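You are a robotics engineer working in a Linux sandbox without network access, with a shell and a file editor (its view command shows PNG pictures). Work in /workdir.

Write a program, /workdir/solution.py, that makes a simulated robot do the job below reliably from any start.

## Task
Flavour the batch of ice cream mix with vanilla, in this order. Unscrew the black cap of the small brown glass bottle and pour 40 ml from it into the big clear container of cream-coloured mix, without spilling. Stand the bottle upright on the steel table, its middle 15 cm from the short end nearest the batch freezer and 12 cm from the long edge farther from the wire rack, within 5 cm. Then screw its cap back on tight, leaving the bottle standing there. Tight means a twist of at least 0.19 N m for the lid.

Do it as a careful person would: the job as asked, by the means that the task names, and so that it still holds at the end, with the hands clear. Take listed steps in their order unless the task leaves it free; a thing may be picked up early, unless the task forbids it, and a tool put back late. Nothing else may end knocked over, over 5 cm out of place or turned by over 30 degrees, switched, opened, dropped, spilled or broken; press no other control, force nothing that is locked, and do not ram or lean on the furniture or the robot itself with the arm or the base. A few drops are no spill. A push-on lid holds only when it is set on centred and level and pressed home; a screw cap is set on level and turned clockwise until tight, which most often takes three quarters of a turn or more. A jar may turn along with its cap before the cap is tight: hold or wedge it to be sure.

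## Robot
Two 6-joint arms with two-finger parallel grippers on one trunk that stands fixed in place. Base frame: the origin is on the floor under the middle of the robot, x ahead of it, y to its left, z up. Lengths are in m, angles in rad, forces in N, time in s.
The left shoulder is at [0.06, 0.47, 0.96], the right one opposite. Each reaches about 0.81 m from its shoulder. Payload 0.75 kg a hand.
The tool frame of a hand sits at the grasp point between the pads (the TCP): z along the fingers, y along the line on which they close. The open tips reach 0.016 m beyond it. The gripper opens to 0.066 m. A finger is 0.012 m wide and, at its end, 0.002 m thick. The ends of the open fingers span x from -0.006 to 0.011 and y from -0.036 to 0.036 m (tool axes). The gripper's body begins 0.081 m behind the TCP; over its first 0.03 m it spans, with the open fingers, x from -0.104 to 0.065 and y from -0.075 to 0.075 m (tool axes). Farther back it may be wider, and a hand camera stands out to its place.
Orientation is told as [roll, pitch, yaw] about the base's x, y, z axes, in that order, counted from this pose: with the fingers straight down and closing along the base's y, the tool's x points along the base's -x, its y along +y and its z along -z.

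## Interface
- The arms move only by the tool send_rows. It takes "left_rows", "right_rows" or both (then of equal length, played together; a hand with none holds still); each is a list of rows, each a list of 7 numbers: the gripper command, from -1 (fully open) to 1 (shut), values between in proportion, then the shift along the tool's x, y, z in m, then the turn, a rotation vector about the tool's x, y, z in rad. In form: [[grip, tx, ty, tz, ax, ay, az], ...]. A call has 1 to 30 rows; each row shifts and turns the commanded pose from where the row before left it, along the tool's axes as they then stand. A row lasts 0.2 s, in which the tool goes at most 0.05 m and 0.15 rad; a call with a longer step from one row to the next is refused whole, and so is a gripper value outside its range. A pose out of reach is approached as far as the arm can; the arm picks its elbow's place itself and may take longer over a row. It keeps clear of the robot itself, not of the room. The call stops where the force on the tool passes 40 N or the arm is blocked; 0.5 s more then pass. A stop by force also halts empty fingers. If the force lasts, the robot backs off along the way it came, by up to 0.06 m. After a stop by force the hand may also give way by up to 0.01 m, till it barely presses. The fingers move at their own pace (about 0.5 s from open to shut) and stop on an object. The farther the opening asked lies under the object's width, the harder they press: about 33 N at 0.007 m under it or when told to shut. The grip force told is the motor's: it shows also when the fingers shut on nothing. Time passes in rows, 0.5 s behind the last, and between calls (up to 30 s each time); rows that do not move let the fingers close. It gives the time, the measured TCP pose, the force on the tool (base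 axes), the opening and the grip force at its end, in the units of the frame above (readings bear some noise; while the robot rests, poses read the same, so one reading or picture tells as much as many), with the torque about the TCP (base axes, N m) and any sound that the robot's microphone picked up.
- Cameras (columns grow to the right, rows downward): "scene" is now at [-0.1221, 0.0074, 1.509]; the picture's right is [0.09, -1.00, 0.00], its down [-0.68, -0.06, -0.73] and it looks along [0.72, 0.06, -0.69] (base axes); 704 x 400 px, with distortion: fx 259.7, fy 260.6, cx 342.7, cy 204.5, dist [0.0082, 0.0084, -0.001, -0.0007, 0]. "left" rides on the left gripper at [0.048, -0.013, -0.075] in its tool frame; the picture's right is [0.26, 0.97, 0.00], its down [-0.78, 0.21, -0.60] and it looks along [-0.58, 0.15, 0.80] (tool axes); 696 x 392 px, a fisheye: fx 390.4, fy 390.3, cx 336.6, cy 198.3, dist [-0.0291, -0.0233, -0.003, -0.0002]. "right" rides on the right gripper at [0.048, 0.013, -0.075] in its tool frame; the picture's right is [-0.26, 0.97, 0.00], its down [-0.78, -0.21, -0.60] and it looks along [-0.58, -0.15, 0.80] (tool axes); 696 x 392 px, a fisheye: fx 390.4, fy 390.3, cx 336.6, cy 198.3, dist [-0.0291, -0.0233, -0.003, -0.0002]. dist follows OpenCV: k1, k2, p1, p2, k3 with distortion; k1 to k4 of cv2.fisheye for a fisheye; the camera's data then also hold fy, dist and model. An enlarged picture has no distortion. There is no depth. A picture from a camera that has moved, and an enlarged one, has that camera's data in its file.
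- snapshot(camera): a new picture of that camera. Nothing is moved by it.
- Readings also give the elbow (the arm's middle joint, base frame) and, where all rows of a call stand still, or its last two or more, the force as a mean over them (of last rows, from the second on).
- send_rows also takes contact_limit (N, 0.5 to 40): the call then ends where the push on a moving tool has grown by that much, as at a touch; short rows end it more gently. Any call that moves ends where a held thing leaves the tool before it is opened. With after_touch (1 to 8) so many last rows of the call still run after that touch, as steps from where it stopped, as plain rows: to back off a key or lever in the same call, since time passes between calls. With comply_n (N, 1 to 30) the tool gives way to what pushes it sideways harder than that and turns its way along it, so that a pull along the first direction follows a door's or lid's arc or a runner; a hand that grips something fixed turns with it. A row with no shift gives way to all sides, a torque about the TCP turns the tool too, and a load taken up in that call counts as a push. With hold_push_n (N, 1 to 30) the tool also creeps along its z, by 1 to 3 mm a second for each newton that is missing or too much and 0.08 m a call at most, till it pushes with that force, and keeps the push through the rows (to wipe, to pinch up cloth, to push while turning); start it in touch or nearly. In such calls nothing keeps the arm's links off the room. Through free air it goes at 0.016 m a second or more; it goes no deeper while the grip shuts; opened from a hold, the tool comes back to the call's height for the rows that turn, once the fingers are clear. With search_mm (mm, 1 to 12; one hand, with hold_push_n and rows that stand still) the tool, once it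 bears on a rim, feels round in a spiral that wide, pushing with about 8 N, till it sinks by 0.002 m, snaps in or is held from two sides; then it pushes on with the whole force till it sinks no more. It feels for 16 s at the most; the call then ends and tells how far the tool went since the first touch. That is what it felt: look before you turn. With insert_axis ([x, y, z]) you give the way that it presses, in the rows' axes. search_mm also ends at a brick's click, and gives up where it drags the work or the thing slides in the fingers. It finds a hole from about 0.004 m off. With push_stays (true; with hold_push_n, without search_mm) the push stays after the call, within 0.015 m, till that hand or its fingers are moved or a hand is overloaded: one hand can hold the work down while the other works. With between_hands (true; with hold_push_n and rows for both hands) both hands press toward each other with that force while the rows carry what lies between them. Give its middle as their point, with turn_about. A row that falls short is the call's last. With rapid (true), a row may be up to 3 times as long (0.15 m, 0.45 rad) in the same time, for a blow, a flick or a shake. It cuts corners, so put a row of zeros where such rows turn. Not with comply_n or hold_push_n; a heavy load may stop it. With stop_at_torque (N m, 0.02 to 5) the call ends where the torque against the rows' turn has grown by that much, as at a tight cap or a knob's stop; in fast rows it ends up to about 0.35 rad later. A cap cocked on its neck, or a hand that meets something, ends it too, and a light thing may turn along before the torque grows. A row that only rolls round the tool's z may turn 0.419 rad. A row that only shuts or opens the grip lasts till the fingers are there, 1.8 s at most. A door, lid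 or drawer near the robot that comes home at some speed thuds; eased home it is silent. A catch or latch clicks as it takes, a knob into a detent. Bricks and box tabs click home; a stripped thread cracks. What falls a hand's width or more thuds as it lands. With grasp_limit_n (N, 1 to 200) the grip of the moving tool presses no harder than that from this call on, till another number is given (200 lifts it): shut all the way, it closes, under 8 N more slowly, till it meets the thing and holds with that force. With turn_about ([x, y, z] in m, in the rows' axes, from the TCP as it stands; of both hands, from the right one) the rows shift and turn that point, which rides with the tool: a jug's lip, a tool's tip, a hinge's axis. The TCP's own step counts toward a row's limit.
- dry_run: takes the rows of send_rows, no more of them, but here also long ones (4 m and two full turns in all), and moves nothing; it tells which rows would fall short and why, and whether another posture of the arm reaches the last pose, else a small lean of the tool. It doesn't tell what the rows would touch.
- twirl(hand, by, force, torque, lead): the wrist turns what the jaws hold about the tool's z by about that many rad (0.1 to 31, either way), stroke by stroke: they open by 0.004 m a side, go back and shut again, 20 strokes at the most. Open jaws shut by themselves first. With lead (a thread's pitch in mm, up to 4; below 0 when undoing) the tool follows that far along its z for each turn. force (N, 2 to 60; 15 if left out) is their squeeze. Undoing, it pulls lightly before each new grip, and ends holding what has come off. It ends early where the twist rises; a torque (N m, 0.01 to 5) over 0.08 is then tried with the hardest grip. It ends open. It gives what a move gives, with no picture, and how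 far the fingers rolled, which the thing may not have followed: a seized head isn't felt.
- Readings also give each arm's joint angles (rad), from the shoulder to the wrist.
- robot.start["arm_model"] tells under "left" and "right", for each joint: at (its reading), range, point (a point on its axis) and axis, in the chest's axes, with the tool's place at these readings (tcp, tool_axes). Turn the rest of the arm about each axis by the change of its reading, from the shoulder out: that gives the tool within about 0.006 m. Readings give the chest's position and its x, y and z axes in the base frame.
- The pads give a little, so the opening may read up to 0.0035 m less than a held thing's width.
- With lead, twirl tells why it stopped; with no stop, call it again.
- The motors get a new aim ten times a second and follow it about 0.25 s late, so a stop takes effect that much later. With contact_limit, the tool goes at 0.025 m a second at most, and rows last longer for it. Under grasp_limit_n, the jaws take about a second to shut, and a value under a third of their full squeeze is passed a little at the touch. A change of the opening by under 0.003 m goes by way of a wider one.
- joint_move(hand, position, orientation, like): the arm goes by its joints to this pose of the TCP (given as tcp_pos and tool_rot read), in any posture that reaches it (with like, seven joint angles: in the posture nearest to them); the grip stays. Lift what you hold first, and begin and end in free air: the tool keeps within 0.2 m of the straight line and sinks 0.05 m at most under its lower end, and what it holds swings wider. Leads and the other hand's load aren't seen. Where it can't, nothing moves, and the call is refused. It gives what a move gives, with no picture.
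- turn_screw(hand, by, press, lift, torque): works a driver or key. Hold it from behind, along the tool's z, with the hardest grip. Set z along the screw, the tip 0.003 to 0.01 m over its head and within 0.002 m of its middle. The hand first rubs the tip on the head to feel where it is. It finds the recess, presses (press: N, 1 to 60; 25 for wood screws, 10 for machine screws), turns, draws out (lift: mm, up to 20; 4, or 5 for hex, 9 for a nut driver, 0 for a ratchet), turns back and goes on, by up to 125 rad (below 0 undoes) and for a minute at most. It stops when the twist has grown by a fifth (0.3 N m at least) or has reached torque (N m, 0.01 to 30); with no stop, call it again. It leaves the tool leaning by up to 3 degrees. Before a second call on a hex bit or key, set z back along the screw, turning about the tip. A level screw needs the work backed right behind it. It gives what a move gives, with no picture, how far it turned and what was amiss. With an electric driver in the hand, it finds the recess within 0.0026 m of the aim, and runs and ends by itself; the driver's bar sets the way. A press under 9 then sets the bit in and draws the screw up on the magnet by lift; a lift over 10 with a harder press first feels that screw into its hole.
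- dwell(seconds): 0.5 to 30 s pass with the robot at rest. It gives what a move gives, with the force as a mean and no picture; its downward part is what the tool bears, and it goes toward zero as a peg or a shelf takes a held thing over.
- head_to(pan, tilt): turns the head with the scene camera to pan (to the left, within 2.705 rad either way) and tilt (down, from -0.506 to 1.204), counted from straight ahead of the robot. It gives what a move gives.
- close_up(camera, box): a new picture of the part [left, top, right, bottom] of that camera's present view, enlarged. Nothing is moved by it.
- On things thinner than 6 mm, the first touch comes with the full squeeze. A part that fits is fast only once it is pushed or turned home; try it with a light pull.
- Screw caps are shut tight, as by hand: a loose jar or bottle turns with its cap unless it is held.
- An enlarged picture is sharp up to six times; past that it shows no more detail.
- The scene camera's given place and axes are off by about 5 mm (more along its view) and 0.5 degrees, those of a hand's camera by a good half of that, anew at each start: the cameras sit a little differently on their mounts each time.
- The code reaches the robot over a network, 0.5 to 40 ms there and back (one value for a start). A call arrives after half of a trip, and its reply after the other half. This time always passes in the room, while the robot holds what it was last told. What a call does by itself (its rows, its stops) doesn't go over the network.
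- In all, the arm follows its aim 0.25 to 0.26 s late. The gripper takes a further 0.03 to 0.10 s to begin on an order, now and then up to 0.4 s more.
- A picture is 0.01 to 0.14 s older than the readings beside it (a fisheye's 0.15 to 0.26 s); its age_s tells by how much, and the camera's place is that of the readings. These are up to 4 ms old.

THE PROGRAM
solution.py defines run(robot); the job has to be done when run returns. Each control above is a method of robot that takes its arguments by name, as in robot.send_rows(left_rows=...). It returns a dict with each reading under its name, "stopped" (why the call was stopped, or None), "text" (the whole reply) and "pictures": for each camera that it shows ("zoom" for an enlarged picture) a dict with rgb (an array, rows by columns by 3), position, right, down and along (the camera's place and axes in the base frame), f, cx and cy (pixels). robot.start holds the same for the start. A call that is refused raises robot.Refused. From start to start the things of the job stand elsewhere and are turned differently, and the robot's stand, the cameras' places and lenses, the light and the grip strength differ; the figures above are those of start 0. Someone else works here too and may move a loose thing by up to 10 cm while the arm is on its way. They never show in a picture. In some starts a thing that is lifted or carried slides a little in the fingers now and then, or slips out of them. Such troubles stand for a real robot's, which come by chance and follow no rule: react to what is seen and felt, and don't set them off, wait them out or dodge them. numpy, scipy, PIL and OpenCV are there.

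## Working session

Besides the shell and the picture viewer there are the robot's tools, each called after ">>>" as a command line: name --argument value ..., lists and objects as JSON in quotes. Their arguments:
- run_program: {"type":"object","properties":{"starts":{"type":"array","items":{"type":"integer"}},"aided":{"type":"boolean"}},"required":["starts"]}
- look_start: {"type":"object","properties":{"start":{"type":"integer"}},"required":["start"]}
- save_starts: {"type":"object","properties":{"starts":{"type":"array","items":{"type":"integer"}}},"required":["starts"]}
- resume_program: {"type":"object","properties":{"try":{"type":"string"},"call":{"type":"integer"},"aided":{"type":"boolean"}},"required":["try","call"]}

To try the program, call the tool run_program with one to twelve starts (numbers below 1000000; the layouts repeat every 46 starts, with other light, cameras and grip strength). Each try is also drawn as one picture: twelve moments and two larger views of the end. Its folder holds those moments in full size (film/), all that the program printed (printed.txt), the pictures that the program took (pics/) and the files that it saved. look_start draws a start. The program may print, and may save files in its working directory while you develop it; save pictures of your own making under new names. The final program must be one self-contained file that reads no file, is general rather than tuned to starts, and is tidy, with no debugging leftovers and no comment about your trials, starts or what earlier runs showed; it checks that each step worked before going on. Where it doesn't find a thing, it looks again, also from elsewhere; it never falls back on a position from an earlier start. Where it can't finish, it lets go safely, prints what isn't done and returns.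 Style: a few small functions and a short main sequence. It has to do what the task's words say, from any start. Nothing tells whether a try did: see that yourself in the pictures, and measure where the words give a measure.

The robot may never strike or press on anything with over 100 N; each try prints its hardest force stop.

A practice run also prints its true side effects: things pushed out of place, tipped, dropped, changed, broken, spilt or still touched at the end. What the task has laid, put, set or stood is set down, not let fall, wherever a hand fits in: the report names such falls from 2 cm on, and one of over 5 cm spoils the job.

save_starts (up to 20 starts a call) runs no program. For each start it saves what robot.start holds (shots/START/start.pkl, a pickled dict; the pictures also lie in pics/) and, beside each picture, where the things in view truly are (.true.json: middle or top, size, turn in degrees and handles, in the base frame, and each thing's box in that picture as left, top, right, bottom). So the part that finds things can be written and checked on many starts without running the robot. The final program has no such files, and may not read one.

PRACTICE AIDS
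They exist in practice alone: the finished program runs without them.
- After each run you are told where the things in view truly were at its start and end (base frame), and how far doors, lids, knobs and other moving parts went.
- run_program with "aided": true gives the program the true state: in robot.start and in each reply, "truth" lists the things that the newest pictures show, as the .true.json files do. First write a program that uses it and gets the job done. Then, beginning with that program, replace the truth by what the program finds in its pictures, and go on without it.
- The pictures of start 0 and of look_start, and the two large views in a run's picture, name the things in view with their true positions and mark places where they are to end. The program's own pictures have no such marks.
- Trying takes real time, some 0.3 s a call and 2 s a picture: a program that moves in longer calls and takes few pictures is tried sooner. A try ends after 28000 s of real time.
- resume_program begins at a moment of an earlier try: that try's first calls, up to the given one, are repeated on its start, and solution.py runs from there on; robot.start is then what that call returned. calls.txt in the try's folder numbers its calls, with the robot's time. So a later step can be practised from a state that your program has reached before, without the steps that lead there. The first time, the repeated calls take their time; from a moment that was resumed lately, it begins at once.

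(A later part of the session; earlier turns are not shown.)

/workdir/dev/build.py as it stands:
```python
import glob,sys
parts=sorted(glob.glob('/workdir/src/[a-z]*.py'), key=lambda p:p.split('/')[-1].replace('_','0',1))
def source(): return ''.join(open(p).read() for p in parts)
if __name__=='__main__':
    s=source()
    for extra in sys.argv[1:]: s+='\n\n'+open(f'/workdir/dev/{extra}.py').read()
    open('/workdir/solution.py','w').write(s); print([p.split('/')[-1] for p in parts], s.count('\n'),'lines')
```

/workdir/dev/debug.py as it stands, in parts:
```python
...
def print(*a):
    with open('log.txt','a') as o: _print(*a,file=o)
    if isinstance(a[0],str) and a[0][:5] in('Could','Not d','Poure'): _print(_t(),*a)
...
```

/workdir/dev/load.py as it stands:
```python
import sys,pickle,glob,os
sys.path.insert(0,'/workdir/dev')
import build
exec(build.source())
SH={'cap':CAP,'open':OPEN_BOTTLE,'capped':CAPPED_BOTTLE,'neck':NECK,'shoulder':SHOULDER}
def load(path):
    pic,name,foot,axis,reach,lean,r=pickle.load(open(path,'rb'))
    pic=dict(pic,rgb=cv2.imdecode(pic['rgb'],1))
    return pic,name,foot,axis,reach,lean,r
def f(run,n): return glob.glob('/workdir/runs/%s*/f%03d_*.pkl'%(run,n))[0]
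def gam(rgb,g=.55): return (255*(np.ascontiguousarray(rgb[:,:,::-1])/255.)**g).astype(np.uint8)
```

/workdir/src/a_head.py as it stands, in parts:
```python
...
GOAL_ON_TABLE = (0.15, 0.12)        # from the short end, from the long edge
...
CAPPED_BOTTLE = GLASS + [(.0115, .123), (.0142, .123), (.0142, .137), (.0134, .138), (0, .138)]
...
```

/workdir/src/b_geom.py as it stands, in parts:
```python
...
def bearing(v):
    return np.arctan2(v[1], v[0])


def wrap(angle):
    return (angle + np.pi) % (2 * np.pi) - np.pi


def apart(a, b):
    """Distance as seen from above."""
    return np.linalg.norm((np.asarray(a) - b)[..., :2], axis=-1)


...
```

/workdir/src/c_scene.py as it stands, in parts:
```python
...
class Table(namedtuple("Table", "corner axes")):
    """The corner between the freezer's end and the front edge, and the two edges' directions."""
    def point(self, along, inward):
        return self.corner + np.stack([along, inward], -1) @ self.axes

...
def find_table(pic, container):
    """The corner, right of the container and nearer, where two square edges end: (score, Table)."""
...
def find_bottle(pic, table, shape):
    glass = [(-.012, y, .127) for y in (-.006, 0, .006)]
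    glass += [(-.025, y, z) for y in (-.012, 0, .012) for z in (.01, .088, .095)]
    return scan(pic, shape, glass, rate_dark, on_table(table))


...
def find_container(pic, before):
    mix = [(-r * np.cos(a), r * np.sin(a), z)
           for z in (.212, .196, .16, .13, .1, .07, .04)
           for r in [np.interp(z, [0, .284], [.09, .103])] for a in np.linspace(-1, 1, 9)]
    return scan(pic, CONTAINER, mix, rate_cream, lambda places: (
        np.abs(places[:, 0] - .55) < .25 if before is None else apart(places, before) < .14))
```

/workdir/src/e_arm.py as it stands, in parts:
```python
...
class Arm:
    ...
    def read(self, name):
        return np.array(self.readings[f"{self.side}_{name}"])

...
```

View /workdir/runs/036_start10/film.png

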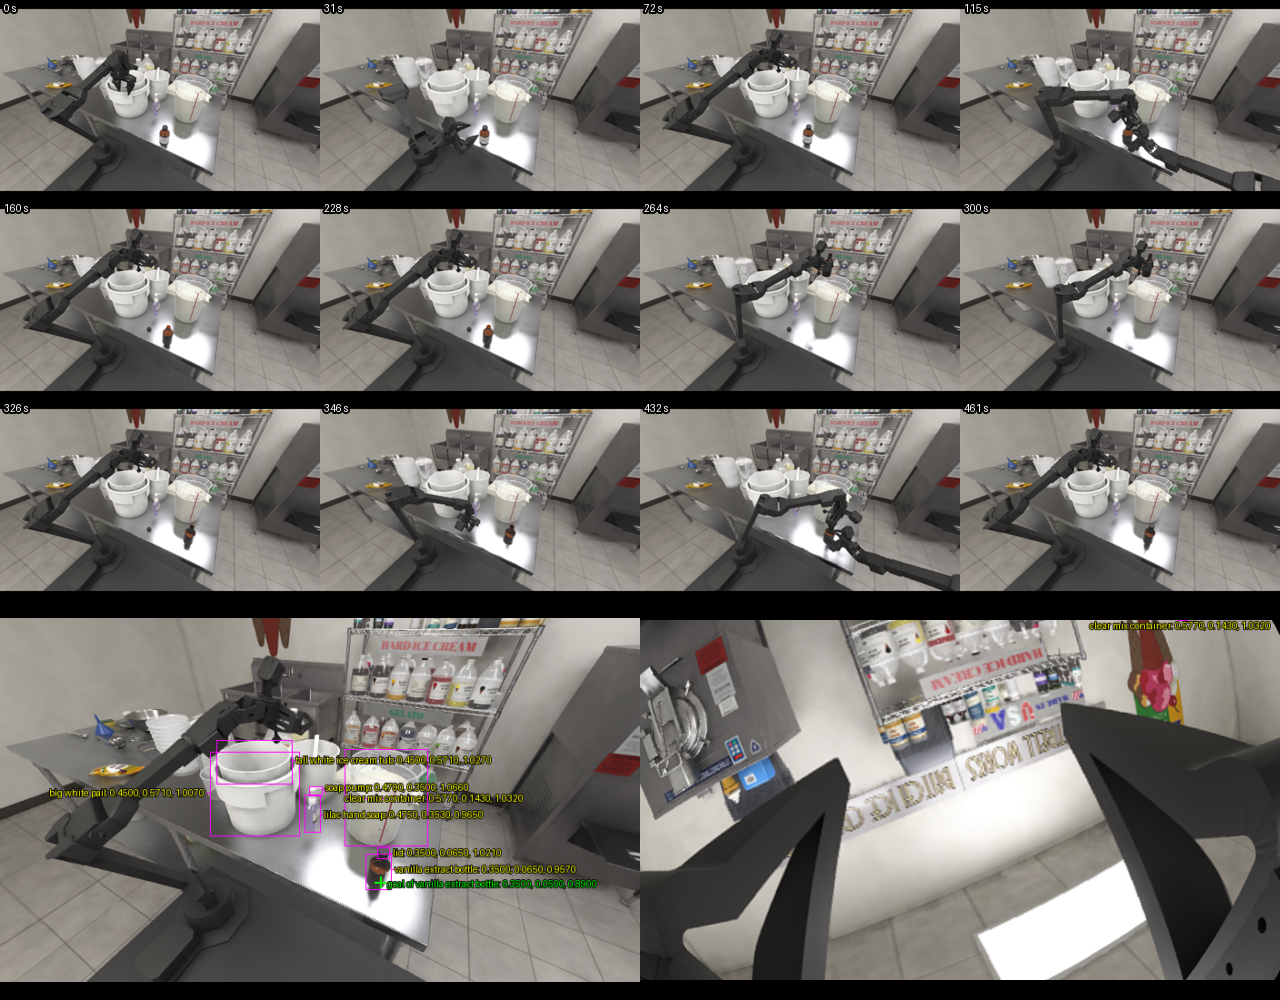

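```bash
cd /workdir; grep -n -B14 -A22 "Could not" runs/036_start26/log.txt | grep -v "TRUE clear" | cut -c1-170; python3 - <<'E'
import pickle
L=pickle.load(open('/workdir/dev/layouts.pkl','rb'))
print(type(L), (list(L.items())[:1] if isinstance(L,dict) else L[:1]))
E
ls shots | tr '\n' ' '; ls shots/9; ls shots/9/pics
```

```text
32-[ 14.2 #16] HOLD_BOTTLE right
33-[ 26.0 #17]   swing r [0.276, -0.182, 1.34] err [4.5, 4.1, -9.3] [-1.4, 0.8, -0.4] q [0.93, -0.53, 0.0, 1.66, -0.01, 0.68, 0.01] F4 w66.0 (1)
34-[ 27.7 #18]   swing r [0.27, -0.189, 1.101] err [1.6, 2.4, -7.3] [-1.1, 1.1, 0.1] q [0.93, -0.61, 0.0, 2.52, -0.03, -0.1, 0.04] F11 w66.0 (1)
35-[ 31.0 #20]   settle r [0.317, -0.126, 0.984] err [-0.5, 1.7, 0.5] [0.4, 0.5, -0.1] q [0.93, -0.04, 0.0, 2.51, 0.0, -0.7, 0.01] F9 w66.0 (2)
36-[ 32.0 #22]   fit 2 close_in capped q 0.97 foot [0.3753, -0.0451, 0.8885] d mm [-4.8, -2.5, -1.7] axis [0.049, -0.017, 0.999]
37-[ 35.2 #24]   settle r [0.345, -0.091, 0.973] err [1.6, -0.1, -1.0] [-0.7, -0.4, -0.1] q [0.92, 0.11, 0.0, 2.35, 0.01, -0.66, 0.03] F8 w66.0 (2)
38-[ 36.2 #26]   fit 3 close_in capped q 0.96 foot [0.3757, -0.0454, 0.8891] d mm [0.4, -0.3, 0.6] axis [0.047, -0.02, 0.999]
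39-[ 38.0 #27]   settle r [0.366, -0.064, 0.966] err [1.1, 1.0, -1.4] [0.0, 0.1, -0.2] q [0.92, 0.22, 0.0, 2.23, 0.01, -0.66, 0.05] F12 w66.0 (1)
40-[ 39.0 #29]   fit 4 close_in capped q 0.86 foot [0.3757, -0.0454, 0.8896] d mm [-0.0, 0.0, 0.5] axis [0.05, -0.015, 0.999]
41-[ 43.3 #32]   settle r [0.381, -0.044, 0.961] err [0.4, 0.3, -0.4] [-0.1, 0.1, -0.2] q [0.92, 0.28, 0.0, 2.14, 0.0, -0.62, 0.04] F5 w66.0 (3)
42-[ 44.4 #33]   set_grip r 1.0 w 0.0554 F 33 (1)
43-[ 48.4 #36]   settle r [0.381, -0.043, 0.987] err [0.9, -0.4, 2.5] [0.4, -0.2, -0.2] q [0.92, 0.22, 0.0, 2.12, 0.01, -0.55, 0.04] F12 w55.4 (2)
44-[ 48.4 #36] STAND_BOTTLE right [0.359, -0.096, 0.89]
45-[ 48.4 #37]   STOPPED send_rows stopped in row 6 (right hand): the held thing left the tool; the commanded pose is now the measured one
46:Could not unscrew the cap: what the right hand held has slipped.
47-[ 50.0 #37] RECOVER
48-[ 50.0 #37] LET_GO
49-[ 51.9 #39]   set_grip l -1.0 w 0.0660 F 0 (1)
50-[ 52.8 #40]   set_grip l -1.0 w 0.0660 F 0 (1)
51-[ 54.9 #41]   settle r [0.341, -0.115, 1.013] err [0.6, 1.7, -11.1] [-1.0, 0.9, -0.0] q [0.9, -0.02, 0.0, 2.41, 0.0, -0.61, 0.05] F15 w0.0 (1)
52-[ 57.4 #42]   settle r [0.267, -0.209, 1.035] err [-0.3, -1.1, 3.1] [0.9, -1.1, -0.2] q [0.91, -0.56, 0.0, 2.76, 0.02, -0.47, 0.03] F13 w0.0 (1)
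53-[ 59.4 #43]   swing r [0.282, -0.187, 1.34] err [0.7, 0.5, -6.9] [-0.4, 0.2, -0.2] q [0.91, -0.55, 0.0, 1.67, -0.01, 0.66, 0.0] F13 w0.0 (1)
54-[ 60.8 #44]   swing r [0.404, -0.364, 1.34] err [0.1, 1.5, -5.9] [-0.3, 0.9, 0.5] q [0.3, -0.54, 0.0, 1.66, 0.01, 0.68, -0.01] F12 w0.0 (1)
55-[ 62.1 #45]   set_grip r -1.0 w 0.0660 F 0 (1)
56-        TRUE vanilla [0.392, -0.038, 0.957] yaw 162.0 tilt 0
58-[ 62.1 #47]   fit 5 spot capped q 0.84 foot [0.3929, -0.0347, 0.8904] d mm [12.8, 7.8, 0.2] axis [0.001, -0.003, 1.0]
59-[ 62.1 #47]   fit 6 wears_cap cap q 0.74 foot [0.3927, -0.0354, 1.0147] d mm [-0.2, -0.7, -0.2] axis [0.0, -0.0, 1.0]
60-[ 62.1 #47]   fit 7 wears_cap neck q 0.49 foot [0.3934, -0.0355, 0.891] d mm [0.5, -0.8, 0.6] axis [0.0, 0.0, 1.0]
61-[ 62.1 #47]   wears_cap True
62-[ 62.1 #47] UNSCREW
63-        TRUE vanilla [0.392, -0.038, 0.957] yaw 162.0 tilt 0
65-[ 62.1 #48]   find_container 1.98 [0.577, -0.139, 0.89]
66-        TRUE vanilla [0.392, -0.038, 0.957] yaw 162.0 tilt 0
68-[ 62.1 #50]   fit 8 spot capped q 0.84 foot [0.3926, -0.0347, 0.8905] d mm [-0.3, -0.0, 0.2] axis [0.001, -0.003, 1.0]
<class 'dict'> [(0, (array([ 0.227, -0.252,  0.89 ]), array([[6.123234e-17, 1.000000e+00, 0.000000e+00],
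       [1.000000e+00, 0.000000e+00, 0.000000e+00]]), array([0.321, 0.051, 0.89 ]), array([ 0.545, -0.095,  0.89 ]), -145.0))]
0 1 10 11 12 13 14 15 16 17 18 19 2 20 21 22 23 24 25 26 27 28 29 3 30 31 32 33 4 5 6 7 8 9 pics
start.pkl
000_left.json
000_left.png
000_left.true.json
000_right.json
000_right.png
000_right.true.json
000_scene.json
000_scene.png
000_scene.true.json
```

```bash
cd /workdir; cat > /tmp/goal.py <<'E'
exec(open('/workdir/dev/load.py').read())
L=pickle.load(open('/workdir/dev/layouts.pkl','rb'))
for k in sorted(L)[int(sys.argv[1])::2]:
    corner,axes,b,c,yaw=L[k]; pic=pickle.load(open(f'/workdir/shots/{k}/start.pkl','rb'))['pictures']['scene']
    sc,cc=find_container(pic,None); s,t=find_table(pic,cc); sb,bb=find_bottle(pic,t,CAPPED_BOTTLE)
    g=Table(corner,axes).point(*GOAL_ON_TABLE); e=t.point(*GOAL_ON_TABLE)
    print('%2d'%k,'cont %.2f table %.2f bottle %.2f'%(sc,s,sb),'goal',g[:2].round(3),'err',((e-g)[:2]*1e3).round(),'in table axes',((e-g)@axes.T*1e3).round(),'bottle err',((bb-b)[:2]*1e3).round(),'dyaw %.1f'%np.degrees(wrap(bearing(t.axes[0])-bearing(axes[0]))),'d',apart(g,np.array([[.06,-.47,0],[.06,.47,0]])).round(2),flush=True)
E
export OMP_NUM_THREADS=1; time (python3 /tmp/goal.py 0 > /tmp/a.txt & python3 /tmp/goal.py 1 > /tmp/b.txt; wait); cat /tmp/a.txt /tmp/b.txt | sort -n
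```

```text
 0 cont 1.93 table 0.74 bottle 0.56 goal [ 0.347 -0.102] err [0. 0.] in table axes [0. 0.] bottle err [-4. -5.] dyaw 0.0 d [0.47 0.64]
 1 cont 1.83 table 0.71 bottle 0.81 goal [ 0.351 -0.206] err [0. 0.] in table axes [0. 0.] bottle err [ 1. -6.] dyaw 0.0 d [0.39 0.74]
 2 cont 1.81 table 0.68 bottle 0.69 goal [ 0.405 -0.2  ] err [0. 0.] in table axes [0. 0.] bottle err [ 8. -1.] dyaw 0.0 d [0.44 0.75]
 3 cont 1.78 table 0.75 bottle 0.62 goal [ 0.348 -0.196] err [0. 0.] in table axes [0. 0.] bottle err [-3.  1.] dyaw 0.0 d [0.4  0.73]
 4 cont 1.29 table 0.70 bottle 0.75 goal [0.34  0.051] err [0. 0.] in table axes [0. 0.] bottle err [-3. -0.] dyaw 0.0 d [0.59 0.5 ]
 5 cont 1.78 table 0.76 bottle 0.73 goal [ 0.418 -0.061] err [0. 0.] in table axes [0. 0.] bottle err [-7.  4.] dyaw 0.0 d [0.54 0.64]
 6 cont 1.53 table 0.73 bottle 0.69 goal [0.347 0.042] err [0. 0.] in table axes [0. 0.] bottle err [-2. -9.] dyaw 0.0 d [0.59 0.51]
 7 cont 1.76 table 0.72 bottle 0.69 goal [0.343 0.051] err [0. 0.] in table axes [0. 0.] bottle err [-8. -3.] dyaw 0.0 d [0.59 0.51]
 8 cont 1.83 table 0.74 bottle 0.77 goal [ 0.346 -0.194] err [0. 0.] in table axes [0. 0.] bottle err [-3.  4.] dyaw 0.0 d [0.4  0.72]
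 9 cont 1.77 table 0.70 bottle 0.77 goal [0.351 0.05 ] err [0. 0.] in table axes [0. 0.] bottle err [ 3. -5.] dyaw 0.0 d [0.6  0.51]
10 cont 1.63 table 0.66 bottle 0.75 goal [0.345 0.055] err [0. 0.] in table axes [0. 0.] bottle err [-2.  4.] dyaw 0.0 d [0.6 0.5]
11 cont 1.92 table 0.73 bottle 0.87 goal [ 0.348 -0.25 ] err [0. 0.] in table axes [0. 0.] bottle err [ 0. -4.] dyaw 0.0 d [0.36 0.78]
12 cont 1.93 table 0.71 bottle 0.82 goal [0.356 0.048] err [0. 0.] in table axes [0. 0.] bottle err [-0. -4.] dyaw 0.0 d [0.6  0.51]
13 cont 1.55 table 0.78 bottle 0.80 goal [ 0.422 -0.071] err [0. 0.] in table axes [0. 0.] bottle err [-6. -3.] dyaw 0.0 d [0.54 0.65]
14 cont 1.72 table 0.71 bottle 0.77 goal [0.346 0.051] err [0. 0.] in table axes [0. 0.] bottle err [-4. -2.] dyaw 0.0 d [0.59 0.51]
15 cont 1.82 table 0.75 bottle 0.38 goal [ 0.365 -0.204] err [0. 0.] in table axes [0. 0.] bottle err [16. -1.] dyaw 0.0 d [0.4  0.74]
16 cont 1.84 table 0.65 bottle 0.69 goal [ 0.404 -0.166] err [0. 0.] in table axes [0. 0.] bottle err [ 6. -9.] dyaw 0.0 d [0.46 0.72]
17 cont 1.99 table 0.72 bottle 0.65 goal [ 0.347 -0.153] err [0. 0.] in table axes [0. 0.] bottle err [-1. -1.] dyaw 0.0 d [0.43 0.69]
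18 cont 1.98 table 0.79 bottle 0.92 goal [ 0.428 -0.071] err [0. 0.] in table axes [0. 0.] bottle err [11. -2.] dyaw 0.0 d [0.54 0.65]
19 cont 1.84 table 0.75 bottle 0.69 goal [ 0.342 -0.193] err [0. 0.] in table axes [0. 0.] bottle err [-9.  3.] dyaw 0.0 d [0.4  0.72]
20 cont 1.75 table 0.76 bottle 0.61 goal [ 0.351 -0.255] err [0. 0.] in table axes [0. 0.] bottle err [ 1. -3.] dyaw 0.0 d [0.36 0.78]
21 cont 1.78 table 0.69 bottle 0.72 goal [0.398 0.102] err [0. 0.] in table axes [0. 0.] bottle err [-5.  1.] dyaw 0.0 d [0.66 0.5 ]
22 cont 1.80 table 0.76 bottle 0.91 goal [ 0.426 -0.075] err [0. 0.] in table axes [0. 0.] bottle err [ 3. -5.] dyaw 0.0 d [0.54 0.66]
23 cont 1.76 table 0.72 bottle 0.61 goal [0.345 0.164] err [0. 0.] in table axes [0. 0.] bottle err [-8.  8.] dyaw 0.0 d [0.7  0.42]
24 cont 1.87 table 0.67 bottle 0.75 goal [ 0.355 -0.157] err [0. 0.] in table axes [0. 0.] bottle err [ 5. -6.] dyaw 0.0 d [0.43 0.69]
25 cont 1.65 table 0.72 bottle 0.80 goal [0.348 0.06 ] err [0. 0.] in table axes [0. 0.] bottle err [-3.  6.] dyaw 0.0 d [0.6 0.5]
26 cont 1.94 table 0.75 bottle 0.80 goal [ 0.347 -0.246] err [0. 0.] in table axes [0. 0.] bottle err [5. 5.] dyaw 0.0 d [0.36 0.77]
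27 cont 1.92 table 0.73 bottle 0.67 goal [ 0.357 -0.198] err [0. 0.] in table axes [0. 0.] bottle err [ 8. -2.] dyaw 0.0 d [0.4  0.73]
28 cont 1.66 table 0.70 bottle 0.56 goal [0.348 0.056] err [0. 0.] in table axes [0. 0.] bottle err [1. 2.] dyaw 0.0 d [0.6 0.5]
29 cont 1.63 table 0.70 bottle 0.82 goal [ 0.342 -0.153] err [0. 0.] in table axes [0. 0.] bottle err [-9. -8.] dyaw 0.0 d [0.42 0.68]
30 cont 1.85 table 0.73 bottle 0.93 goal [ 0.352 -0.249] err [0. 0.] in table axes [0. 0.] bottle err [-3. -1.] dyaw 0.0 d [0.37 0.78]
31 cont 1.82 table 0.64 bottle 0.69 goal [ 0.401 -0.405] err [0. 0.] in table axes [0. 0.] bottle err [ 3. -3.] dyaw 0.0 d [0.35 0.94]
32 cont 1.41 table 0.69 bottle 0.82 goal [0.345 0.052] err [0. 0.] in table axes [0. 0.] bottle err [-4. -1.] dyaw 0.0 d [0.59 0.51]
33 cont 1.84 table 0.75 bottle 0.89 goal [ 0.438 -0.062] err [0. 0.] in table axes [0. 0.] bottle err [16. 14.] dyaw 0.0 d [0.56 0.65]
real	2m17.271s
user	4m4.756s
sys	0m23.175s
```

```bash
cd /workdir; awk '/SCREW_ON/{p=1} p' runs/035_start31/log.txt | grep -v "TRUE clear" | cut -c1-150 | grep -vE "down \[|swing|  fit" | head -150
```

```text
[295.7 #232] SCREW_ON
[295.7 #232] UNSCREW
        TRUE vanilla [0.414, -0.377, 0.957] yaw 106.0 tilt 0
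[295.7 #234] STAND
        TRUE vanilla [0.414, -0.377, 0.957] yaw 106.0 tilt 0
[295.7 #235]   find_container 1.79 [0.634, -0.297, 0.89]
        TRUE vanilla [0.414, -0.377, 0.957] yaw 106.0 tilt 0
[295.7 #237]   free_turns [-2.7, -0.6]
[295.7 #237] TAKE_CAP
        TRUE vanilla [0.414, -0.377, 0.957] yaw 106.0 tilt 0
[295.7 #239]   free_turns [-2.7, 0.4]
[304.6 #243]   settle r [0.517, -0.504, 0.97] err [-0.1, -1.1, -1.5] [0.1, -0.1, -0.4] q [-0.09, 0.36, 0.0, 1.39, 0.02, 1.39, 1.4] F20 w66.0 (1)
[308.2 #247]   settle r [0.516, -0.495, 0.93] err [0.6, 0.1, -2.1] [0.0, 0.1, 0.1] q [-0.06, 0.39, 0.0, 1.48, 0.02, 1.27, 1.4] F2 w66.0 (2)
[315.4 #254]   settle r [0.516, -0.495, 0.911] err [0.1, -0.9, 0.3] [0.0, -0.2, 0.1] q [-0.06, 0.4, 0.0, 1.52, 0.02, 1.21, 1.4] F9 w66.0 (5)
[316.7 #255]   set_grip r 1.0 w 0.0276 F 33 (1)
[319.6 #256]   settle r [0.517, -0.497, 1.114] err [-5.9, -1.0, 14.3] [-0.0, -1.7, -0.2] q [-0.06, 0.38, 0.0, 0.81, 0.0, 1.92, 1.41] F30 w27.6 (1)
[320.8 #257]   twist -0.81 -> turn -0.61 z 1.1286 T 0.03 Fz -8 w 0.0276 
[323.1 #258]   settle r [0.416, -0.382, 1.114] err [5.1, -0.0, -11.1] [-0.7, 1.3, 1.7] q [0.24, 0.07, 0.0, 1.34, -0.0, 1.76, 0.57] F20 w27.6 (1)
[323.1 #258] SET_CAP 
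[324.0 #259]   settle r [0.416, -0.386, 1.091] err [-0.7, 2.1, 0.3] [0.3, 0.2, -0.8] q [0.22, 0.02, 0.0, 1.44, 0.02, 1.67, 0.61] F20 w27.6 (1)
[325.0 #261]   settle r [0.416, -0.387, 1.092] err [-1.0, 2.1, -1.2] [0.3, 0.2, -0.8] q [0.22, 0.02, 0.0, 1.44, 0.02, 1.67, 0.61] F18 w27.6 (0)
[328.3 #264]   settle r [0.413, -0.376, 1.075] err [1.2, -1.6, 0.1] [-0.1, -0.1, -0.4] q [0.25, 0.01, 0.0, 1.5, 0.02, 1.61, 0.59] F18 w27.6 (1)
[332.8 #268]   settle r [0.413, -0.376, 1.064] err [-0.0, 0.2, -0.8] [-0.0, -0.3, 0.5] q [0.25, 0.01, 0.0, 1.55, 0.02, 1.57, 0.58] F3 w27.6 (2)
[333.8 #270]   AIM right est [0.4, 0.6] h 153.5 true [-165.8, 695.3] h 285.5
[338.7 #274]   settle r [0.414, -0.376, 1.052] err [-0.8, -0.5, -0.9] [-0.1, 0.4, 0.3] q [0.25, 0.02, 0.0, 1.58, 0.02, 1.54, 0.58] F4 w27.6 (4)
[339.7 #276]   AIM right est [0.7, -1.0] h 140.2 true [-162.3, 696.2] h 285.5
[347.0 #283]   settle r [0.414, -0.376, 1.05] err [0.1, -0.5, 0.4] [-0.1, -0.1, 0.1] q [0.25, 0.01, 0.0, 1.59, 0.02, 1.53, 0.58] F18 w27.6 (7)
[351.9 #287]   touch_down r True at [0.4123, -0.3759, 1.0465] (4)
[352.9 #289]   AIM right est [0.0, 1.2] h 135.5 true [-166.7, 695.5] h 285.5
[360.7 #296]   settle r [0.412, -0.378, 1.065] err [-1.0, -0.5, -1.3] [-0.2, 0.4, 0.2] q [0.24, 0.01, 0.0, 1.55, 0.02, 1.58, 0.58] F8 w27.6 (5)
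[361.7 #298]   AIM right est [1.4, -2.1] h 153.6 true [-160.5, 697.2] h 285.5
[366.1 #301]   settle r [0.413, -0.376, 1.052] err [-0.5, 0.4, -0.1] [0.1, 0.4, 0.0] q [0.25, 0.02, 0.0, 1.58, 0.03, 1.54, 0.58] F13 w27.6 (3)
[367.1 #303]   AIM right est [0.9, 0.3] h 141.1 true [-160.5, 697.1] h 285.5
[372.1 #308]   settle r [0.413, -0.376, 1.05] err [-0.6, -0.2, 0.3] [-0.0, 0.2, -0.5] q [0.25, 0.01, 0.0, 1.59, 0.02, 1.53, 0.59] F17 w27.6 (5)
[376.6 #312]   touch_down r True at [0.4124, -0.3763, 1.0466] (4)
[377.6 #314]   AIM right est [-0.8, 1.6] h 136.1 true [-159.0, 698.8] h 285.5
[381.5 #317]   settle r [0.411, -0.378, 1.064] err [0.5, 0.7, 0.2] [-0.2, 0.1, -0.3] q [0.25, 0.01, 0.0, 1.54, 0.02, 1.58, 0.59] F10 w27.6 (1)
[382.5 #319]   AIM right est [0.8, -1.0] h 155.7 true [-155.6, 698.2] h 285.5
[387.9 #323]   settle r [0.413, -0.376, 1.051] err [0.4, -0.2, -0.3] [0.0, -0.3, -0.1] q [0.25, 0.01, 0.0, 1.59, 0.02, 1.53, 0.58] F13 w27.6 (4)
[389.0 #325]   AIM right est [-0.1, 0.4] h 140.8 true [-160.5, 697.0] h 285.5
[395.5 #331]   settle r [0.413, -0.377, 1.049] err [0.7, -0.3, -0.8] [-0.0, 0.1, 0.6] q [0.24, 0.02, 0.0, 1.59, 0.02, 1.53, 0.57] F17 w27.6 (6)
[400.2 #335]   touch_down r True at [0.4104, -0.3771, 1.0513] (4)
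[401.2 #337]   AIM right est [2.5, -1.2] h 141.1 true [-158.3, 697.7] h 285.5
[407.4 #342]   settle r [0.413, -0.377, 1.065] err [-0.0, -0.1, 0.1] [0.2, -0.2, -0.2] q [0.24, 0.01, 0.0, 1.54, 0.02, 1.57, 0.58] F3 w27.6 (3)
[408.4 #344]   AIM right est [-0.3, -0.5] h 154.9 true [-158.4, 697.5] h 285.5
[410.1 #345]   settle r [0.413, -0.376, 1.052] err [0.6, -0.9, 0.1] [-0.1, -0.2, -0.0] q [0.24, 0.01, 0.0, 1.59, 0.02, 1.53, 0.58] F7 w27.6 (1)
[411.1 #347]   AIM right est [-0.5, -0.3] h 141.1 true [-160.5, 697.1] h 285.5
[412.2 #348]   settle r [0.413, -0.376, 1.049] err [-0.1, -0.0, -0.4] [-0.0, -0.1, 0.2] q [0.25, 0.01, 0.0, 1.6, 0.02, 1.52, 0.58] F5 w27.6 (1)
[419.3 #354]   touch_down r True at [0.4127, -0.3759, 1.0383] (6)
[420.3 #356]   AIM right est [0.8, 0.4] h 127.0 true [-158.4, 697.5] h 285.5
[424.1 #359]   set_grip r -0.3 w 0.0426 F 0 (1)
[427.1 #362]   settle r [0.413, -0.375, 1.037] err [1.1, -0.5, -0.9] [-0.2, 0.1, 0.4] q [0.25, 0.02, 0.0, 1.63, 0.02, 1.49, 0.58] F17 w42.6 (3)
[428.2 #363]   set_grip r 1.0 w 0.0276 F 32 (1)
[429.1 #364] TIGHTEN   
[433.4 #365]   twist 2.10 -> turn -2.69 z 1.0331 T 0.09 Fz 32 w 0.0276 
[434.5 #366]   set_grip r -0.3 w 0.0428 F 0 (1)
[436.4 #367]   twist -2.10 -> turn -0.61 z 1.0155 T -0.02 Fz 2 w 0.0428 
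[438.2 #368]   settle r [0.414, -0.375, 1.033] err [-0.9, -0.9, -0.9] [-0.1, 0.5, 0.5] q [0.25, 0.0, 0.0, 1.66, 0.02, 1.45, 0.58] F15 w42.8 (1)
[439.3 #369]   set_grip r 1.0 w 0.0272 F 34 (1)
[443.4 #370]   twist 2.10 -> turn -2.69 z 1.0289 T 0.11 Fz 35 w 0.0272 
[444.6 #371]   set_grip r -0.3 w 0.0432 F 0 (1)
[446.3 #372]   twist -2.10 -> turn -0.61 z 1.0097 T 0.03 Fz 3 w 0.0432 
[448.7 #374]   settle r [0.418, -0.375, 1.029] err [0.4, 0.0, 0.3] [-0.1, 0.0, 0.1] q [0.25, 0.02, 0.0, 1.66, 0.02, 1.43, 0.6] F15 w43.2 (2)
[449.8 #375]   set_grip r 1.0 w 0.0272 F 32 (1)
[449.8 #376]   STOPPED send_rows stopped in row 15 (right hand): the force on the tool passed its limit at 40 N (the readings are from after the stop)
[454.4 #376]   twist 2.09 -> turn -2.11 z 1.0272 T -0.05 Fz -0 w 0.0274 True
[455.6 #377]   set_grip r -0.3 w 0.0434 F 0 (1)
[457.1 #378]   twist -1.51 -> turn -0.61 z 1.0271 T 0.01 Fz -0 w 0.0434 
[457.1 #378]   settle r [0.426, -0.372, 1.027] err [0.3, -0.7, -0.1] [0.0, 0.0, 0.0] q [0.25, -0.0, 0.0, 1.69, 0.02, 1.34, 0.59] F1 w43.4 (0)
[458.2 #379]   set_grip r 1.0 w 0.0272 F 33 (1)
[458.9 #380]   twist 0.03 -> turn -0.63 z 1.0269 T 0.10 Fz 10 w 0.0272 
[459.6 #381]   twist 0.03 -> turn -0.66 z 1.0265 T 0.03 Fz 20 w 0.0272 
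[460.4 #382]   twist 0.03 -> turn -0.69 z 1.0262 T 0.05 Fz 24 w 0.0274 
[461.1 #383]   twist 0.03 -> turn -0.72 z 1.0260 T 0.11 Fz 22 w 0.0274 
[461.9 #384]   twist 0.03 -> turn -0.75 z 1.0256 T 0.18 Fz 28 w 0.0274 
[462.6 #385]   twist 0.03 -> turn -0.78 z 1.0255 T 0.15 Fz 28 w 0.0276 
[463.4 #386]   twist 0.03 -> turn -0.80 z 1.0253 T 0.17 Fz 32 w 0.0276 
[464.1 #387]   twist 0.03 -> turn -0.83 z 1.0252 T 0.19 Fz 32 w 0.0276 
[464.8 #388]   twist 0.03 -> turn -0.86 z 1.0250 T 0.17 Fz 31 w 0.0276 
[465.5 #389]   twist 0.03 -> turn -0.90 z 1.0249 T 0.20 Fz 29 w 0.0274 
[466.2 #390]   twist 0.03 -> turn -0.92 z 1.0245 T 0.23 Fz 29 w 0.0272 
[466.9 #391]   twist 0.03 -> turn -0.95 z 1.0245 T 0.22 Fz 30 w 0.0272 
[467.6 #392]   twist 0.03 -> turn -0.98 z 1.0244 T 0.23 Fz 29 w 0.0272 
[468.4 #393]   twist 0.03 -> turn -1.01 z 1.0243 T 0.22 Fz 32 w 0.0272 
[469.1 #394]   twist 0.03 -> turn -1.04 z 1.0240 T 0.22 Fz 35 w 0.0272 
[469.8 #395]   twist 0.03 -> turn -1.07 z 1.0239 T 0.24 Fz 34 w 0.0272 
[470.5 #396]   twist 0.03 -> turn -1.10 z 1.0237 T 0.21 Fz 35 w 0.0272 
[471.2 #397]   twist 0.03 -> turn -1.13 z 1.0236 T 0.26 Fz 26 w 0.0272 
[472.0 #398]   twist 0.03 -> turn -1.16 z 1.0235 T 0.22 Fz 32 w 0.0272 
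[472.7 #399]   twist 0.03 -> turn -1.18 z 1.0233 T 0.25 Fz 31 w 0.0274 
[472.7 #399]   stands_firm False (20)
[475.8 #400]   twist 1.52 -> turn -2.69 z 1.0207 T 0.25 Fz 30 w 0.0264 
[477.4 #401]   set_grip r -0.3 w 0.0438 F 9 (1)
[477.4 #402]   STOPPED send_rows stopped in row 4 (right hand): the held thing left the tool; the commanded pose is now the measured one
[478.6 #402]   twist -2.11 -> turn -2.29 z 1.0033 T 0.01 Fz -1 w 0.0456 True
[480.3 #403]   settle r [0.434, -0.371, 1.021] err [-1.1, -0.2, 0.8] [-0.2, 0.2, -0.6] q [0.25, 0.01, 0.0, 1.7, 0.02, 1.3, 2.29] F11 w42.8 (1)
[481.4 #404]   set_grip r 1.0 w 0.0268 F 33 (1)
[482.8 #405]   twist 0.40 -> turn -2.68 z 1.0201 T 0.17 Fz 22 w 0.0266 
[484.4 #406]   set_grip r -0.3 w 0.0424 F 0 (1)
[486.1 #407]   twist -2.09 -> turn -0.64 z 1.0101 T -0.04 Fz 0 w 0.0428 
[490.8 #411]   settle r [0.441, -0.369, 1.02] err [1.1, 0.3, 1.3] [0.1, -0.3, 0.2] q [0.25, 0.02, 0.0, 1.69, 0.02, 1.26, 0.61] F13 w42.4 (4)
[491.9 #412]   set_grip r 1.0 w 0.0238 F 33 (1)
Could not screw the cap on: the right hand has not got hold.
[491.9 #412] RECOVER
[491.9 #412] LET_GO
[494.2 #414]   set_grip r -1.0 w 0.0660 F 0 (1)
[495.9 #415]   settle r [0.442, -0.368, 1.114] err [-1.9, -3.4, 0.9] [-0.6, -0.1, -0.5] q [0.26, 0.14, 0.0, 1.21, -0.01, 1.79, 0.64] F22 w66.0 (1)
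[500.1 #418]   set_grip r -1.0 w 0.0660 F 0 (1)
[501.1 #419]   set_grip l -1.0 w 0.0660 F 0 (1)
[502.0 #420]   set_grip l -1.0 w 0.0660 F 0 (1)
        TRUE vanilla [0.431, -0.361, 0.957] yaw -75.0 tilt 0
        TRUE lid [0.431, -0.361, 1.021] yaw 123.0 tilt 0
[502.0 #422]   wears_cap True
[502.0 #422] SCREW_ON
[502.0 #422] UNSCREW
        TRUE vanilla [0.431, -0.361, 0.957] yaw -75.0 tilt 0
        TRUE lid [0.431, -0.361, 1.021] yaw 123.0 tilt 0
[502.0 #423]   find_container 1.82 [0.633, -0.302, 0.89]
        TRUE vanilla [0.431, -0.361, 0.957] yaw -75.0 tilt 0
        TRUE lid [0.431, -0.361, 1.021] yaw 123.0 tilt 0
[502.0 #425] LIFT_BOTTLE right
[502.0 #425] HOLD_BOTTLE right
[508.5 #427]   settle r [0.349, -0.427, 0.984] err [3.2, -2.3, -1.4] [-0.2, 0.1, -0.4] q [-0.49, -0.3, 0.0, 2.8, -1.31, -1.11, 0.64] F9 w66.0 (1)
[511.6 #430]   settle r [0.388, -0.399, 0.979] err [-1.4, -0.2, -0.6] [0.2, 0.1, -0.1] q [-0.25, -0.19, 0.0, 2.73, -1.07, -1.02, 0.51] F11 w66.0 (1)
[514.4 #433]   settle r [0.415, -0.379, 0.971] err [-0.1, -0.8, 0.7] [0.0, 0.2, -0.2] q [-0.12, -0.08, 0.0, 2.65, -0.92, -0.97, 0.44] F12 w66.0 (1)
[517.7 #436]   settle r [0.435, -0.364, 0.965] err [-0.1, -0.2, -0.6] [-0.0, 0.3, 0.2] q [-0.04, -0.0, 0.0, 2.59, -0.84, -0.95, 0.4] F12 w66.0 (1)
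[518.8 #437]   set_grip r 1.0 w 0.0550 F 33 (1)
[521.2 #439]   settle r [0.436, -0.364, 0.99] err [-2.5, 0.8, -7.6] [0.3, 1.3, 0.4] q [-0.04, -0.09, 0.0, 2.57, -0.91, -0.88, 0.51] F16 w55.0 (1)
[521.2 #439] STAND_BOTTLE right [0.338, -0.224, 0.89]
[523.0 #440]   settle r [0.401, -0.314, 0.993] err [1.7, 0.3, 1.7] [-0.2, -0.8, 0.1] q [0.05, -0.13, 0.0, 2.58, -1.04, -0.93, 0.56] F17 w55.0 (1)
[524.5 #441]   settle r [0.369, -0.268, 0.993] err [-1.0, 0.4, 1.7] [0.1, -0.3, -0.1] q [0.18, -0.15, 0.0, 2.6, -1.09, -0.95, 0.59] F14 w55.0 (1)
[526.0 #442]   settle r [0.337, -0.221, 0.993] err [-0.3, -2.8, 0.1] [-0.3, 0.0, -0.7] q [0.34, -0.15, 0.0, 2.6, -1.06, -0.93, 0.59] F10 w55.0 (1)
[528.9 #445]   settle r [0.337, -0.221, 0.982] err [1.9, -0.3, -3.8] [-0.4, -0.2, -0.2] q [0.34, -0.09, 0.0, 2.6, -1.03, -0.96, 0.52] F4 w55.0 (1)
[536.5 #452]   touch_down r True at [0.3369, -0.2207, 0.9649] (7)
[537.6 #453]   set_grip r -1.0 w 0.0660 F 0 (1)
[540.0 #454]   settle r [0.32, -0.256, 0.972] err [-0.2, 0.4, 8.1] [0.9, 0.2, 0.3] q [0.19, -0.15, 0.0, 2.68, -1.18, -1.07, 0.56] F15 w66.0 (1)
[541.7 #455]   settle r [0.293, -0.318, 0.987] err [0.1, 0.1, 1.9] [0.7, -0.5, -0.0] q [-0.18, -0.29, 0.0, 2.77, -1.51, -1.26, 0.66] F14 w66.0 (1)
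        TRUE vanilla [0.332, -0.22, 0.957] yaw -45.0 tilt 0
        TRUE lid [0.332, -0.22, 1.021] yaw 154.0 tilt 0
[545.8 #458]   find_container 1.81 [0.633, -0.302, 0.89]
        TRUE vanilla [0.332, -0.22, 0.957] yaw -45.0 tilt 0
        TRUE lid [0.332, -0.22, 1.021] yaw 154.0 tilt 0
[545.8 #460]   label_bearing -140 (yaw -50)
[545.8 #460]   free_turns [-2.7, 2.8]
[545.8 #460] GRIP_TOP 
[552.9 #464]   settle r [0.335, -0.224, 1.092] err [1.0, 1.2, -0.3] [-0.2, 0.0, 0.0] q [0.73, 0.04, 0.0, 1.41, -0.0, 1.69, -2.8] F19 w66.0 (1)
[556.0 #467]   settle r [0.33, -0.218, 1.053] err [-0.4, 1.7, 0.8] [0.2, 0.1, 0.7] q [0.74, 0.03, 0.0, 1.55, 0.03, 1.55, -2.83] F17 w66.0 (1)
[559.2 #470]   settle r [0.33, -0.218, 1.033] err [0.1, -0.8, 0.0] [-0.2, -0.3, -0.1] q [0.74, 0.03, 0.0, 1.62, 0.02, 1.48, -2.81] F18 w66.0 (1)
[560.3 #471]   set_grip r 1.0 w 0.0274 F 32 (1)
[562.8 #472]   twist 2.43 -> turn 0.38 z 1.0332 T 0.02 Fz 1 w 0.0274 
```

```bash
cd /workdir; cat dev/x_search.py | head -60; sed -n 255,330p runs/035_start31/calls.txt | cut -c1-140
```

```text
def run(robot):
    robot=_Spy(robot); rd=dict(robot.start)
    import pickle
    st=dict(robot.start); st['pictures']=pickle.load(open('/workdir/shots/6/start.pkl','rb'))['pictures']
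    class R:
        start=st
        def __getattr__(s,n): return getattr(robot,n)
    job=Job(R()); job.readings.update(rd); _R['job']=job
    arm=job.arms[1]; arm.grip=SHUT
    arm.load=Hold(CAP,np.array([0.0003,0.0005,0.0201]),-UP); foot=np.array([0.3456, 0.0554, 0.8932]); up=unit([0.028, 0.048, 0.998]); turn=.5
    def pose_at(foot, up, gap):
        position, axes = top_pose(arm, foot + up * .141, up, turn, gap)
        return position + axes @ (CAP_HOLD.foot - arm.load.foot), axes
    def where(): return _f((arm.pose()[0]-pose_at(foot,up,0)[0])@pose_at(foot,up,0)[1]*1e3,1)
    for i,(x,y) in enumerate([(2,0),(-2,0),(0,2),(0,-2),(3,3),(-3,-3),(3,-3),(-3,3)]):
        off=pose_at(foot,up,0)[1]@[x*1e-3,y*1e-3,0]
        arm.settle(pose_at(foot,up,.02),.002,.005)
        look_at_load(arm,.003); foot=arm.look(NECK,foot,up,.003,.003)[1]
        arm.settle(pose_at(foot+off,up,.013),.001,.005)
        print('>> offset',x,y,'at',where()); t=job.readings['t']
        arm.send(np.zeros((3,6)),hold_push_n=8,search_mm=5)
        print('>> after %.1f s'%(job.readings['t']-t),where(),'F',arm.read('contact_force'),'|',job.readings['text'][:330].split('\n')[0])
        robot.snapshot(camera='scene')
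255 316.7 s send_rows
256 319.6 s send_rows
257 320.8 s send_rows
258 323.1 s send_rows
259 324.0 s send_rows
260 325.0 s dwell
261 325.0 s close_up
262 326.7 s dwell
263 326.7 s close_up
264 328.3 s send_rows
265 329.3 s dwell
266 329.3 s close_up
267 331.5 s send_rows
268 332.8 s send_rows
269 333.8 s dwell
270 333.8 s close_up
271 335.5 s send_rows
272 336.4 s send_rows
273 337.4 s send_rows
274 338.7 s send_rows
275 339.7 s dwell
276 339.7 s close_up
277 340.9 s send_rows
278 341.8 s send_rows
279 342.7 s send_rows
280 343.6 s send_rows
281 344.9 s send_rows
282 346.1 s send_rows
283 347.0 s send_rows
284 348.9 s send_rows
285 350.0 s send_rows
286 351.1 s send_rows
287 351.9 s send_rows
288 352.9 s dwell
289 352.9 s close_up
290 354.1 s dwell
291 354.1 s close_up
292 356.8 s send_rows
293 357.9 s send_rows
294 358.9 s send_rows
295 359.8 s send_rows
296 360.7 s send_rows
297 361.7 s dwell
298 361.7 s close_up
299 364.0 s send_rows
300 364.9 s send_rows
301 366.1 s send_rows
302 367.1 s dwell
303 367.1 s close_up
304 368.2 s send_rows
305 369.1 s send_rows
306 370.1 s send_rows
307 371.2 s send_rows
308 372.1 s send_rows
309 373.6 s send_rows
310 374.8 s send_rows
311 375.9 s send_rows
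312 376.6 s send_rows
313 377.6 s dwell
314 377.6 s close_up
315 378.8 s dwell
316 378.9 s close_up
317 381.5 s send_rows
318 382.5 s dwell
319 382.5 s close_up
320 384.8 s send_rows
321 386.1 s send_rows
322 387.0 s send_rows
323 387.9 s send_rows
324 389.0 s dwell
325 389.0 s close_up
326 390.5 s send_rows
327 391.4 s send_rows
328 392.4 s send_rows
329 393.3 s send_rows
330 394.2 s send_rows
```

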